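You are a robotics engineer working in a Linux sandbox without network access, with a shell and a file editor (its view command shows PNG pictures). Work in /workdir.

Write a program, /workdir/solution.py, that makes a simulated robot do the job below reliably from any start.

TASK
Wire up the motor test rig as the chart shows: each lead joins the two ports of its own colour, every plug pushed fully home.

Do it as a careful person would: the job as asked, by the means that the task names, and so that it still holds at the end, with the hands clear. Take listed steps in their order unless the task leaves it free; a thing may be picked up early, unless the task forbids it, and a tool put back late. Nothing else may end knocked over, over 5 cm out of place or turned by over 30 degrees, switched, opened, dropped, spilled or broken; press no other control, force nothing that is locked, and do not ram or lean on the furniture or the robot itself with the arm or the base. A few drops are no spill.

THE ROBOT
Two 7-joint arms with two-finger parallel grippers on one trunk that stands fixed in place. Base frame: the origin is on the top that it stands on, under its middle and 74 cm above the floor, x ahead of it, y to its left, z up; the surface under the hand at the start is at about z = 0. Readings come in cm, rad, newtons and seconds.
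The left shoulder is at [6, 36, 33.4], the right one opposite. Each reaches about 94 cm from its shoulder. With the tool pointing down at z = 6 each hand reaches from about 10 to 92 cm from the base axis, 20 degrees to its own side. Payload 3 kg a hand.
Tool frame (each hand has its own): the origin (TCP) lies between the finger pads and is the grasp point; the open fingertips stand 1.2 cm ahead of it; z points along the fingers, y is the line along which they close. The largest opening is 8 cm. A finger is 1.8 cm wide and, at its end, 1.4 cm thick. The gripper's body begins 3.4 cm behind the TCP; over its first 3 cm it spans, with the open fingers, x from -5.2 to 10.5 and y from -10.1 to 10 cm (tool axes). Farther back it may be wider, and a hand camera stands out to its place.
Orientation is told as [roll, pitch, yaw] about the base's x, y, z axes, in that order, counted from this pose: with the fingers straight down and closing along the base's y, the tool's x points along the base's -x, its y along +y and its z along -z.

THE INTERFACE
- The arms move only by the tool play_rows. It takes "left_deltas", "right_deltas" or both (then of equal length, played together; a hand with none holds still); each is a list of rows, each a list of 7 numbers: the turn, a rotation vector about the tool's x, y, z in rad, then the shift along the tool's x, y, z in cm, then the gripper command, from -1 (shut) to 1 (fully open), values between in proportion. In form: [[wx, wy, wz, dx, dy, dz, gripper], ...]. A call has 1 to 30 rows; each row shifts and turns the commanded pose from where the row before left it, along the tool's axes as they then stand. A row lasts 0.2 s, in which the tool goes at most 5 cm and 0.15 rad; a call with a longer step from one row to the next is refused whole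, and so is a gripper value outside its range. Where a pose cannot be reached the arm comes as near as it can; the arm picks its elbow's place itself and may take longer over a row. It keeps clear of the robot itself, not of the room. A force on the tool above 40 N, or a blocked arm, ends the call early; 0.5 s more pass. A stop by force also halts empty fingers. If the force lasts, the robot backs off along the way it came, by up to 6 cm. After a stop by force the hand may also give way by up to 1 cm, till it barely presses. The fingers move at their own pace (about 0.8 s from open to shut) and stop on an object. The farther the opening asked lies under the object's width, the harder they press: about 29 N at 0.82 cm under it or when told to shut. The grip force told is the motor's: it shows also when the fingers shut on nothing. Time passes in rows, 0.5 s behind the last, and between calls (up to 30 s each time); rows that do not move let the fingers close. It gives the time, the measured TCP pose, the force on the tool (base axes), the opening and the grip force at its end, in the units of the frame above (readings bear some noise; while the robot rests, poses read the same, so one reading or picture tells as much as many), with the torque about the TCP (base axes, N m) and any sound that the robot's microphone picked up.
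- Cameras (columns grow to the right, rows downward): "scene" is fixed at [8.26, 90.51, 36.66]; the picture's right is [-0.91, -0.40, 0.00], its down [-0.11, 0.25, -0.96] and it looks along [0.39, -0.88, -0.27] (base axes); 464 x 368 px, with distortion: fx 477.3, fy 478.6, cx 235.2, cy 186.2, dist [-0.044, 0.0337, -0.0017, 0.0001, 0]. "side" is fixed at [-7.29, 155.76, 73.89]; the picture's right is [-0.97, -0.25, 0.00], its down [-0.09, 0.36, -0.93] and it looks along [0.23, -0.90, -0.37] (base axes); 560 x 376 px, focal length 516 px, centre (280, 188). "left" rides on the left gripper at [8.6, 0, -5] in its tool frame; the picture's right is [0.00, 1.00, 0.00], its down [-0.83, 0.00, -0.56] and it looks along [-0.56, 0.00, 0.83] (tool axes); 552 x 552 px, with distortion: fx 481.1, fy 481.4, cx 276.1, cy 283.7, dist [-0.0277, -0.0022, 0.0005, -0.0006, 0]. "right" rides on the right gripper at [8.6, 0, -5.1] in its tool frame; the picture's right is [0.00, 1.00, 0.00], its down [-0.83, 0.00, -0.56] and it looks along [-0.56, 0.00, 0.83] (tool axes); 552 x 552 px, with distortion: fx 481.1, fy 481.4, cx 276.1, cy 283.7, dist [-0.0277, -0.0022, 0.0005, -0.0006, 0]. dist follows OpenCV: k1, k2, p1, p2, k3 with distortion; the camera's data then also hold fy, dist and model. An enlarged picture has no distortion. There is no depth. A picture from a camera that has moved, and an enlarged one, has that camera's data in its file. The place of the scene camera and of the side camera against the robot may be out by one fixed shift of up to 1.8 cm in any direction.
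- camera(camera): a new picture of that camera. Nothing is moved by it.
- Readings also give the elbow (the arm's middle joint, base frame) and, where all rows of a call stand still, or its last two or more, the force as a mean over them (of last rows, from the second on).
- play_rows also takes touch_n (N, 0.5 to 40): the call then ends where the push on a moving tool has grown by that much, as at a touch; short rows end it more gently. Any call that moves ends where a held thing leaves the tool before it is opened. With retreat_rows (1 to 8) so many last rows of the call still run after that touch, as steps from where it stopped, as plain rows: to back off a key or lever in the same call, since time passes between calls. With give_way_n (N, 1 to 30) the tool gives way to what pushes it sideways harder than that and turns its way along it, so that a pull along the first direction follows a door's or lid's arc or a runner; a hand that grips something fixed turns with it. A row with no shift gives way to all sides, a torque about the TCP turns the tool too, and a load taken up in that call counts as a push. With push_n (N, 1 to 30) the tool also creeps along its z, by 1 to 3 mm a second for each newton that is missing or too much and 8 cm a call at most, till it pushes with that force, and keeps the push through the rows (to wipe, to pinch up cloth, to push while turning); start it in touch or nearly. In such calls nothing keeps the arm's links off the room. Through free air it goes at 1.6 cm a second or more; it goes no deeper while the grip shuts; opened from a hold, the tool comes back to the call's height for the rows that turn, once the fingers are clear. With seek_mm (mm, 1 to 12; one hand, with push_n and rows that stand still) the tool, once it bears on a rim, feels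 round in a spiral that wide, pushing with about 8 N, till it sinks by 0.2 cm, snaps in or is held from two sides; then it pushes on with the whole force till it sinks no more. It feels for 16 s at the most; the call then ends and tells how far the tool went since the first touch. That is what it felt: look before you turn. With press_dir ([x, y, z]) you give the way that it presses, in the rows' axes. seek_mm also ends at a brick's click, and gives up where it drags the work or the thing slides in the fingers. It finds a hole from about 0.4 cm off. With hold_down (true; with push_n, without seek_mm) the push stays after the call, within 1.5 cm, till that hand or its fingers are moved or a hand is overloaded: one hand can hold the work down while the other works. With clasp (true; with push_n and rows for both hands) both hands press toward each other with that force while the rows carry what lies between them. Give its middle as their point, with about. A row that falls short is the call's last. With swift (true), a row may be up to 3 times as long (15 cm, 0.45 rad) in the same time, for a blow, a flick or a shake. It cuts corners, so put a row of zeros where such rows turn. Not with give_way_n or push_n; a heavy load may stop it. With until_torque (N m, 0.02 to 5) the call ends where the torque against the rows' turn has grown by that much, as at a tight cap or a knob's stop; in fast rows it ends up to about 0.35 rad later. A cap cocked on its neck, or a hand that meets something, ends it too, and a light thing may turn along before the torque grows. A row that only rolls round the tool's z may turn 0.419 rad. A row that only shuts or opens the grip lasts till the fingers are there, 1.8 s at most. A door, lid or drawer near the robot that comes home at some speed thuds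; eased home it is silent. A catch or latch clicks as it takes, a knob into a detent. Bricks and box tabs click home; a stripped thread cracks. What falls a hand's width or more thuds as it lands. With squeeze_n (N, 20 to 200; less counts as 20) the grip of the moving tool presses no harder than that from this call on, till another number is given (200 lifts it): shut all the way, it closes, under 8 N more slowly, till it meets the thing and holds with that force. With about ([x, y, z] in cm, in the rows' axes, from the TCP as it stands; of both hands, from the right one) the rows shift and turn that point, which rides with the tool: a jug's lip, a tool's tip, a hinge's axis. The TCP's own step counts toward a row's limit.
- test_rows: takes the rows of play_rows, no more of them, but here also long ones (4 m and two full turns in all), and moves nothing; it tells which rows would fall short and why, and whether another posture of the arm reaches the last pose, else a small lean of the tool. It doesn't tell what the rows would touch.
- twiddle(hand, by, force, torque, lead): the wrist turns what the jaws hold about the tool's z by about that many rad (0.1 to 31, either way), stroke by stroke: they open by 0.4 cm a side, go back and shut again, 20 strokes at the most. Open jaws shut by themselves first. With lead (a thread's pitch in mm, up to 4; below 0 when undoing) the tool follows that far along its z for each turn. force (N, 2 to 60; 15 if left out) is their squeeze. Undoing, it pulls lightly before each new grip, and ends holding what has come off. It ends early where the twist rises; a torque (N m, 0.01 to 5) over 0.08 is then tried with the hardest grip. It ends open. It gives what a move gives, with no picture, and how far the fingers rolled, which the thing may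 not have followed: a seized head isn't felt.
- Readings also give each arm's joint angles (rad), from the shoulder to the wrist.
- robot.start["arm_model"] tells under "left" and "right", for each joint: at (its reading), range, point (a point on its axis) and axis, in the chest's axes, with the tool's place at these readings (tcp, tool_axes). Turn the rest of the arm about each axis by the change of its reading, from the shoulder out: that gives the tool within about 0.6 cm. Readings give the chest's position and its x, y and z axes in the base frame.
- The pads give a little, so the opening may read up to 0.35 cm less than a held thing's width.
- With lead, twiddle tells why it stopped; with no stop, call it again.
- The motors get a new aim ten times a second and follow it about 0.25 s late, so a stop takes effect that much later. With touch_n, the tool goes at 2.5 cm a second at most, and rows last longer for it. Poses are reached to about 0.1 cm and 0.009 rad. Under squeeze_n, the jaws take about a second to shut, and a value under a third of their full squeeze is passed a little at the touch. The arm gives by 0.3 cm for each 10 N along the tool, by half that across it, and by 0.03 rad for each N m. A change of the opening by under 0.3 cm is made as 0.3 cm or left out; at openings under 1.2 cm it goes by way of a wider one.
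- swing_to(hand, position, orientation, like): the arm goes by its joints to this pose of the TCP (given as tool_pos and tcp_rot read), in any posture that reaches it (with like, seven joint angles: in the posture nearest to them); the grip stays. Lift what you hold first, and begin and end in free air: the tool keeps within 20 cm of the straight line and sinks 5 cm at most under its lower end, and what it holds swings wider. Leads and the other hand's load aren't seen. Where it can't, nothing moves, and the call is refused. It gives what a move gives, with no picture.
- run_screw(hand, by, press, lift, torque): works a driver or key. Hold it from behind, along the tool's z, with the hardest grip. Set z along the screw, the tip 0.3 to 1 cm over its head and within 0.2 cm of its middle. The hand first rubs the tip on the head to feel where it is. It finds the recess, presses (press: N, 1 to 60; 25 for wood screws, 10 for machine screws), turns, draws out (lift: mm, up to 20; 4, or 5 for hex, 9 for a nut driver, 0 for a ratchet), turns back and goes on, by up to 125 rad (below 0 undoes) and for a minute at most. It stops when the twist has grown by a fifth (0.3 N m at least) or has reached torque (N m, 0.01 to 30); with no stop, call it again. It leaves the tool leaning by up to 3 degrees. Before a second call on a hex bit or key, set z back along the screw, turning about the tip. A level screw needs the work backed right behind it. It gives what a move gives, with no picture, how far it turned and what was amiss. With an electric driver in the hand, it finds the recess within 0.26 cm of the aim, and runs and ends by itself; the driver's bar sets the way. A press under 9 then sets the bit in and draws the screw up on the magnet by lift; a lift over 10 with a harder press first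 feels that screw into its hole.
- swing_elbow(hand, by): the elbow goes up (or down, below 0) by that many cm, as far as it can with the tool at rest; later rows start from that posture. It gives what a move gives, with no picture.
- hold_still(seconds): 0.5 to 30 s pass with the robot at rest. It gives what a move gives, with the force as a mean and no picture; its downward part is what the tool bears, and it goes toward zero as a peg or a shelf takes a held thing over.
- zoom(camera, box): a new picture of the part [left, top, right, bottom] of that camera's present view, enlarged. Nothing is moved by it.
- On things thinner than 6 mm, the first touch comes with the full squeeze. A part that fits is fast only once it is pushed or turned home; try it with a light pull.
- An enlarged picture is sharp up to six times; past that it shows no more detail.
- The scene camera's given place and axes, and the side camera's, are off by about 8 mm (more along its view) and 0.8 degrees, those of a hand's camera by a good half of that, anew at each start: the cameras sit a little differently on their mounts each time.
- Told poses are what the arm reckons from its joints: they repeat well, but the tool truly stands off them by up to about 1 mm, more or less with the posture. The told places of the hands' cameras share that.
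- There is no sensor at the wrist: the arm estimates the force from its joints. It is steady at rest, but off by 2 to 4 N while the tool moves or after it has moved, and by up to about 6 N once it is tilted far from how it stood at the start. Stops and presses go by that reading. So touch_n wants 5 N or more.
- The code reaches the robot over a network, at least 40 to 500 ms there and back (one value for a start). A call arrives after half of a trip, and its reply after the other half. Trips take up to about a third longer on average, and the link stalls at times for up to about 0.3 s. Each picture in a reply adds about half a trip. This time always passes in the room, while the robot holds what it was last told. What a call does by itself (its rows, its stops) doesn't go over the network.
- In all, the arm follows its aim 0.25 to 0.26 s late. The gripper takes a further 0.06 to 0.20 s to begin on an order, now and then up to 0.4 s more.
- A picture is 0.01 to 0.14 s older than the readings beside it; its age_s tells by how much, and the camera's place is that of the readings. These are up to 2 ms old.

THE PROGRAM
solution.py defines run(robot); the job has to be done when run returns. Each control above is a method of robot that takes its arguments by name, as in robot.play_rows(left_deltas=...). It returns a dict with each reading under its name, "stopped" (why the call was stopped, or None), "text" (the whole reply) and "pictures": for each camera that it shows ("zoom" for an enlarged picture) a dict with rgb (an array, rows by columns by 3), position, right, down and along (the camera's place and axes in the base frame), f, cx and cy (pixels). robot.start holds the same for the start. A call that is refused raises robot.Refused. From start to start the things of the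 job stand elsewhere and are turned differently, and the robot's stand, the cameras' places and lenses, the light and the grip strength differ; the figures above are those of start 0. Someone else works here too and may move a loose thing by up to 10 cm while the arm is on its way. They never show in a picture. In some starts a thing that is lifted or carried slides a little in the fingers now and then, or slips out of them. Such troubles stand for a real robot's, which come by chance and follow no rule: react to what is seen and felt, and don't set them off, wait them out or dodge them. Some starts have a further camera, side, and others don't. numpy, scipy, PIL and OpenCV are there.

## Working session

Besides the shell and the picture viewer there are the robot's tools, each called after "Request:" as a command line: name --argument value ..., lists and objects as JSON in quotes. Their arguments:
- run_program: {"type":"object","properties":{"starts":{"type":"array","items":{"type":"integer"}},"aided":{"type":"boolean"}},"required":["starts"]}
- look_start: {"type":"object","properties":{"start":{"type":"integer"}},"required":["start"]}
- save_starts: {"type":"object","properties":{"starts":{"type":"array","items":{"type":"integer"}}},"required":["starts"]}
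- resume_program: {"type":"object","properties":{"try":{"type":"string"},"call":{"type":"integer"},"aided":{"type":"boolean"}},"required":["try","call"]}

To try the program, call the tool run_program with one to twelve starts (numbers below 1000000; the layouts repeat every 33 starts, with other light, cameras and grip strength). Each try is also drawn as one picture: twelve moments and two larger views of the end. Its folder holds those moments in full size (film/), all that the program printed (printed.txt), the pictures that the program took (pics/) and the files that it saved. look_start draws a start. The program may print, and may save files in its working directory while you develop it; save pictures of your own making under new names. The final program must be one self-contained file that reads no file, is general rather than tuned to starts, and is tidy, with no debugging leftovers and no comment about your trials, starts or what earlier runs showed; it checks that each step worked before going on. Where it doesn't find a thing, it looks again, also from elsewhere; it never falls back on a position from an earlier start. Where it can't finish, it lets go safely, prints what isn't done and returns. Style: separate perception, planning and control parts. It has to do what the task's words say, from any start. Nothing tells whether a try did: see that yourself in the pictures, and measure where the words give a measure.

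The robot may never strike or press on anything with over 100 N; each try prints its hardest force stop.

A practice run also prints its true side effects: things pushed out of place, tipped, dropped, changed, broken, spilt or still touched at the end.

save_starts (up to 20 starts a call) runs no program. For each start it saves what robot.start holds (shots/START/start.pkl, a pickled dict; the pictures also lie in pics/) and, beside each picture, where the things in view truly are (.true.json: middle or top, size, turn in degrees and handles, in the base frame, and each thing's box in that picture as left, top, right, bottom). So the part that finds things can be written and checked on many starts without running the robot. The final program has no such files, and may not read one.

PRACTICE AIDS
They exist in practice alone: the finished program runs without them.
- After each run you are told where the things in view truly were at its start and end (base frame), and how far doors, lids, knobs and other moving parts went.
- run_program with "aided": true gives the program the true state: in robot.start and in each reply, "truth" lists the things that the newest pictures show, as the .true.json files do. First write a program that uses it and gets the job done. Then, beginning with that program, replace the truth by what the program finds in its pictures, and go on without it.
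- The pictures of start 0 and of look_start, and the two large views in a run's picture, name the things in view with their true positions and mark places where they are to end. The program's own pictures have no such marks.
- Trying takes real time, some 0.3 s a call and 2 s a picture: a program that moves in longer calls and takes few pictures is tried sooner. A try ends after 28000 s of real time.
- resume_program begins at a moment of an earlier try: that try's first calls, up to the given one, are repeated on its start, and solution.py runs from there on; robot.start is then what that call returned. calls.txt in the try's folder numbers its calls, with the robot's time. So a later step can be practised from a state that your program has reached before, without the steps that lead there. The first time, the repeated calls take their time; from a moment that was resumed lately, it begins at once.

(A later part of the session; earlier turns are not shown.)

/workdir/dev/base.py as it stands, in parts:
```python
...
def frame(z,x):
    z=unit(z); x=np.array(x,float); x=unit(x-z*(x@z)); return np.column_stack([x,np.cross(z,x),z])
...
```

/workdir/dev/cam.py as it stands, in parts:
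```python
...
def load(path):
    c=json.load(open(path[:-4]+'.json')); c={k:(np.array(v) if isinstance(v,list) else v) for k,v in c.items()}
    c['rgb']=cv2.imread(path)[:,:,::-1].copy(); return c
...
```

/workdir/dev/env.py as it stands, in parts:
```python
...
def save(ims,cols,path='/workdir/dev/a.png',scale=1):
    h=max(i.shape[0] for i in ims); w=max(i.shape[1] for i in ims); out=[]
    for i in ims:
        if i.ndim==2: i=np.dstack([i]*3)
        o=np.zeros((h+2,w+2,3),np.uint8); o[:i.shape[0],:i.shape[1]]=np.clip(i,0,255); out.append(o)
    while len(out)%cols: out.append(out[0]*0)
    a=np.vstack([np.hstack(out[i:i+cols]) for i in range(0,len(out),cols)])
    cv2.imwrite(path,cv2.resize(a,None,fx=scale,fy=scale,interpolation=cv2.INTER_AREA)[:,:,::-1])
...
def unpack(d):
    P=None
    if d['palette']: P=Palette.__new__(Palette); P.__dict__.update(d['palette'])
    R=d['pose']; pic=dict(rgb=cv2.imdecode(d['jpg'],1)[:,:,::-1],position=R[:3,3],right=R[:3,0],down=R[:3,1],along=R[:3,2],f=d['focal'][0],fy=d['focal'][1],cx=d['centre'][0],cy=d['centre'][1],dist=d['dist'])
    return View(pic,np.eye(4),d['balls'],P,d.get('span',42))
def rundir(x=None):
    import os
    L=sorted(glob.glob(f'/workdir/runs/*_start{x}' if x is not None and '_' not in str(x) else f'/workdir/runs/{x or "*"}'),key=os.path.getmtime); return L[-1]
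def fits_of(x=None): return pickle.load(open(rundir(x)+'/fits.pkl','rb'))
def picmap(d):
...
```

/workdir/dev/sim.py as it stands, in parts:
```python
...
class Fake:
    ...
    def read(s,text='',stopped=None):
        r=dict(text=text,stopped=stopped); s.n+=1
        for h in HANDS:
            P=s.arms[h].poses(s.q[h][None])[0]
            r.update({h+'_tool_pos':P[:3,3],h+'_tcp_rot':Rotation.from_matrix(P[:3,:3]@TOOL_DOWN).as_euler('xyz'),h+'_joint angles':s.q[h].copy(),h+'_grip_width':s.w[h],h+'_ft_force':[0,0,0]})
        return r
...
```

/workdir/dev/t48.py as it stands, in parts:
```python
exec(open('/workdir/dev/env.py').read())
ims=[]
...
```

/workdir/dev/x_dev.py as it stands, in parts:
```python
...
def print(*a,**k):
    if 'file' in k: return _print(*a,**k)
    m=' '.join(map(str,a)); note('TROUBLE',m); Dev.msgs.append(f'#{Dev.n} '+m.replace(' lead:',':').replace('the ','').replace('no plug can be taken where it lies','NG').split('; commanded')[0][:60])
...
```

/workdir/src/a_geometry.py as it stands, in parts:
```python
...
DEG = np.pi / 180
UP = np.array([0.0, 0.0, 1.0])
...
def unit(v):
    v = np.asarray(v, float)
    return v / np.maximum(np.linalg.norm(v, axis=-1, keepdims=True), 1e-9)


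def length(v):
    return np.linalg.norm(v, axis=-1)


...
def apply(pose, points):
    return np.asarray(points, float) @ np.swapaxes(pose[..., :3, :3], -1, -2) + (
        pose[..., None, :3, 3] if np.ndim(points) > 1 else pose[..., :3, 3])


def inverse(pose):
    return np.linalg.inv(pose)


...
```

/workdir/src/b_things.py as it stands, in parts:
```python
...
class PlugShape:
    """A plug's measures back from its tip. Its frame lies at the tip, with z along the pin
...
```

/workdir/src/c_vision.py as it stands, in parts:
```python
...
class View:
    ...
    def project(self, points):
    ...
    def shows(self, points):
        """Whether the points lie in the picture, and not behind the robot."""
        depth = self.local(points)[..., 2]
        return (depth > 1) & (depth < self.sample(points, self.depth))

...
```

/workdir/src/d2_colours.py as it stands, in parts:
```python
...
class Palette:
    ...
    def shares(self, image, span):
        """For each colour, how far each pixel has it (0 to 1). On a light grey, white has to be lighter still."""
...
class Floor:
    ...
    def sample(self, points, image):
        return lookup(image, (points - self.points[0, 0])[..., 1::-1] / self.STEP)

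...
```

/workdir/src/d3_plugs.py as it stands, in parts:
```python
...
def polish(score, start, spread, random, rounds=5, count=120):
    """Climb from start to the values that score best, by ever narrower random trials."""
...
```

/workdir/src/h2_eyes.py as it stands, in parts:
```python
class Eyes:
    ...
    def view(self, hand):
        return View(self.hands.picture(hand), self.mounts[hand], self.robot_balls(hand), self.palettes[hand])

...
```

View /workdir/dev/a.png

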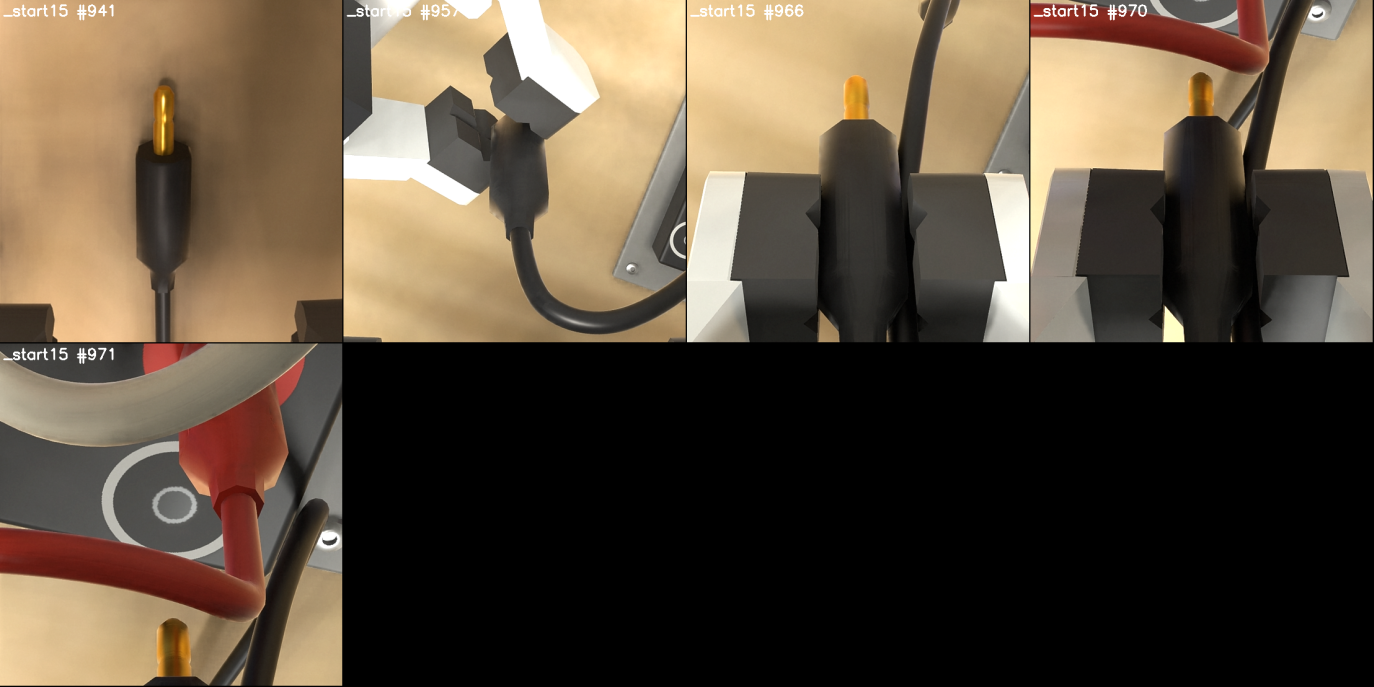

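```bash
cd /workdir && sed -n '/^def unpack/,/^def [a-t]/p' dev/env.py | head -20; cat > dev/t54.py <<'E'
exec(open('/workdir/dev/env.py').read())
ims=[]
for r in sys.argv[1:]:
    for f in pickle.load(open(rundir(r)+'/fits.pkl','rb')):
        if f['kind']=='over':
            v=unpack(f['views'][0]); im=np.clip(cv2.resize(v.image,(196,196),interpolation=cv2.INTER_AREA)*1.2,0,255).astype(np.uint8); cv2.putText(im,f"{r[-2:]} {f['n']}",(3,14),0,.45,(255,255,255),1); ims.append(im)
save(ims,8)
E
python3 dev/t54.py 074_start15 074_start27 074_start5
```

```text
def unpack(d):
    P=None
    if d['palette']: P=Palette.__new__(Palette); P.__dict__.update(d['palette'])
    R=d['pose']; pic=dict(rgb=cv2.imdecode(d['jpg'],1)[:,:,::-1],position=R[:3,3],right=R[:3,0],down=R[:3,1],along=R[:3,2],f=d['focal'][0],fy=d['focal'][1],cx=d['centre'][0],cy=d['centre'][1],dist=d['dist'])
    return View(pic,np.eye(4),d['balls'],P,d.get('span',42))
def rundir(x=None):
```

View /workdir/dev/a.png

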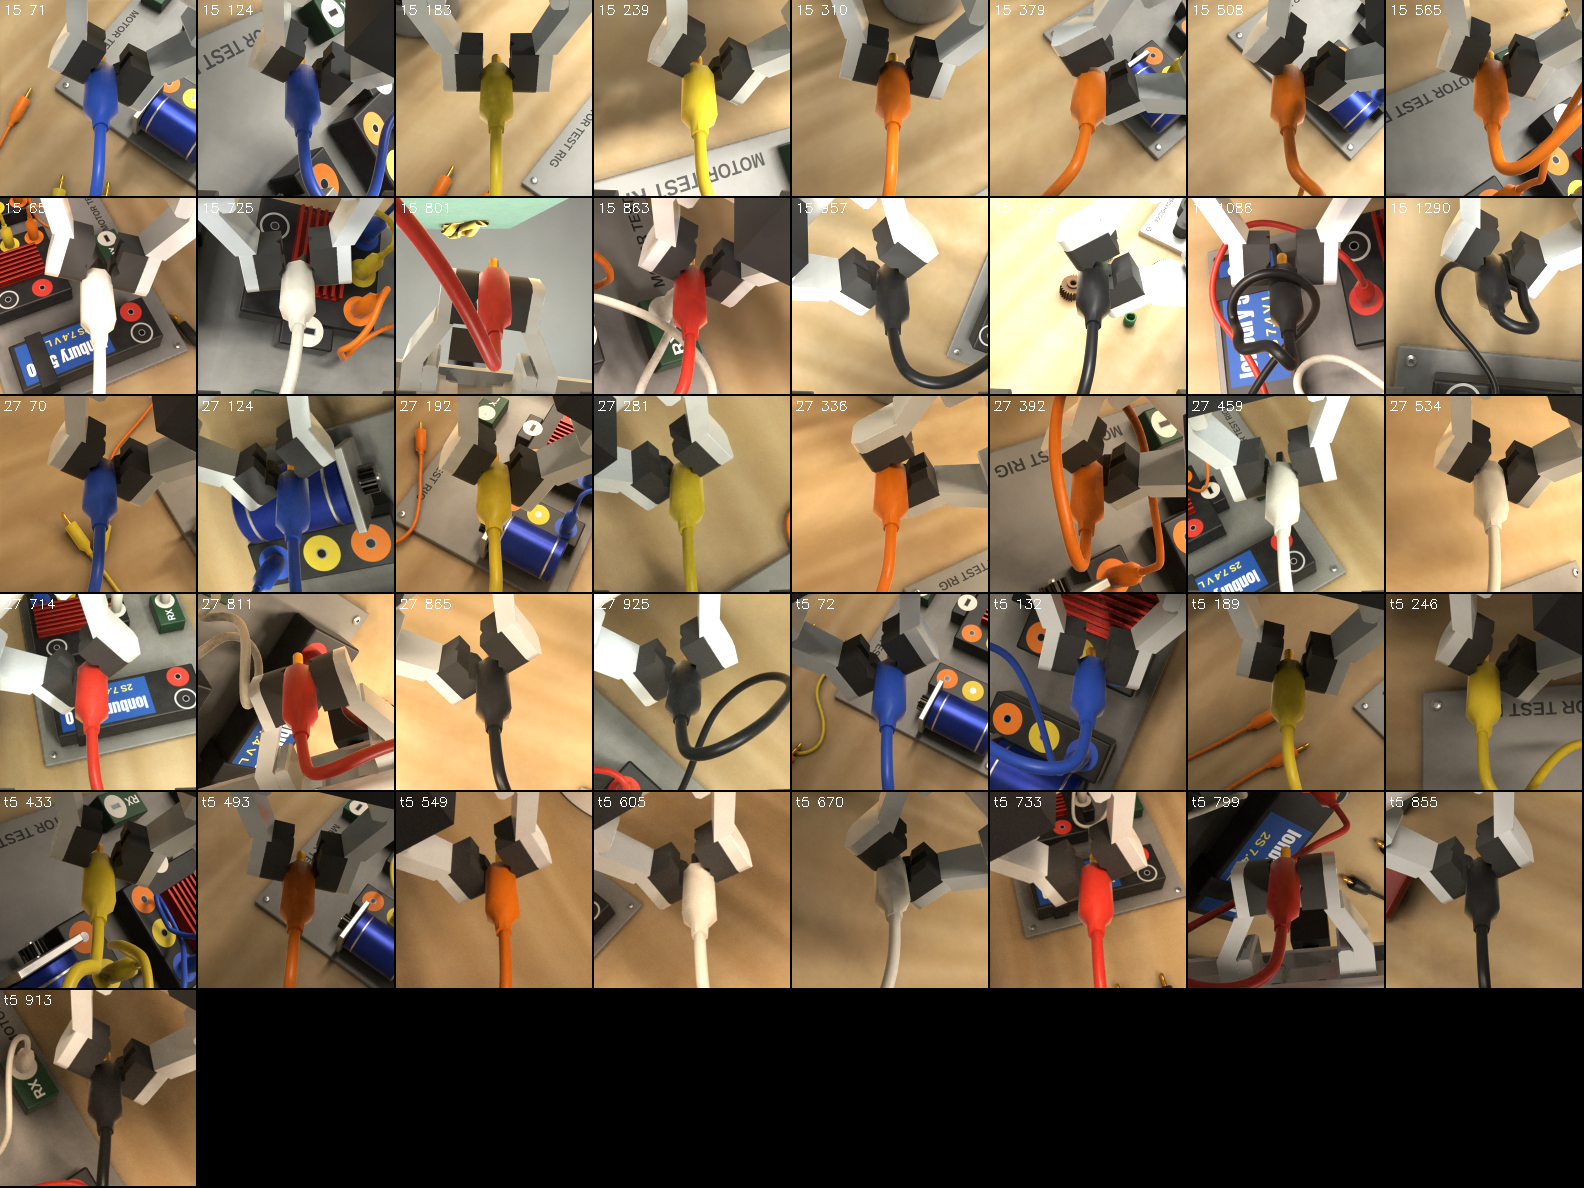

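```bash
cd /workdir && cat >> src/d3_plugs.py <<'E'


def cable_courses(shape, values):
    """Points on cables behind a plug, in its frame. Each has the side to which it bends, its curvature,
    the length over which it first runs straight, and the rate at which the side changes."""
    sides, curvatures, straights, twists = values.T[..., None]
    along = np.arange(0.25, 6.1, 0.25)
    leans = np.clip(np.abs(curvatures) * (along - np.abs(straights)), 0, 3)
    sides = sides + twists * (along - 3)
    steps = 0.25 * np.stack([np.sin(leans) * np.cos(sides), np.sin(leans) * np.sin(sides), -np.cos(leans)], -1)
    return np.cumsum(steps, 1) - shape.end * UP


def cable_side(view, shape, plug):
    """The side to which the cable bends close behind a plug; zeros where it is not seen to bend much."""
    def score(values):
        points = apply(plug, cable_courses(shape, values))
        across = 0.45 * unit(np.cross(np.gradient(points, axis=1), points - view.place))
        middle, left, right = (view.sample(points + side * across, view.shares[shape.colour]) for side in (0, -1, 1))
        return np.where(view.shows(points), middle - (left + right) / 2, 0.4).mean(1) - 0.15 * np.abs(values[:, 1])

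    trials = np.array(list(itertools.product(np.arange(0, 360, 15) * DEG, (0.1, 0.2, 0.35, 0.5, 0.7, 1, 1.4),
                                             (0, 0.7, 1.4), (0,))))
    random = np.random.default_rng(0)
    values, best = max((polish(score, start, (0.2, 0.1, 0.4, 0.1), random) for start in trials[np.argsort(-score(trials))[:6]]),
                       key=lambda result: result[1])
    course = cable_courses(shape, values[None])[0]
    return values, best, course
E
cat > dev/t55.py <<'E'
exec(open('/workdir/dev/env.py').read())
ims=[]; R=[]
for r in sys.argv[1:]:
    for f in pickle.load(open(rundir(r)+'/fits.pkl','rb')):
        if f['kind']=='over':
            v=unpack(f['views'][0]); sh=PlugShape(f['colour']); plug=f['pose'] if f['fits']>.5 else f['guess']
            x,b,c=cable_side(v,sh,plug); cam=apply(inverse(plug),v.place); a=np.angle((c[13]@(1,1j,0))/(cam@(1,1j,0)))/DEG; off=length(c[13,:2])
            R.append((off,a,b))
            if off<1.2: continue
            im=np.clip(v.image*1.2,0,255).astype(np.uint8).copy()
            for p in v.project(apply(plug,c)): cv2.circle(im,p.astype(int).tolist(),5,(0,255,0),-1)
            im=cv2.resize(im,(196,196),interpolation=cv2.INTER_AREA); cv2.putText(im,f"{r[-2:]} {f['n']} {a:.0f} {off:.1f} {b:.2f}",(3,14),0,.45,(255,0,255),1); ims.append(im)
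print(len(R),len(ims)); save(ims[:56],8)
E
python3 dev/t55.py 074_start15 074_start27 074_start5 074_start6 073_start6 073_start3
```

```text
81 42
```

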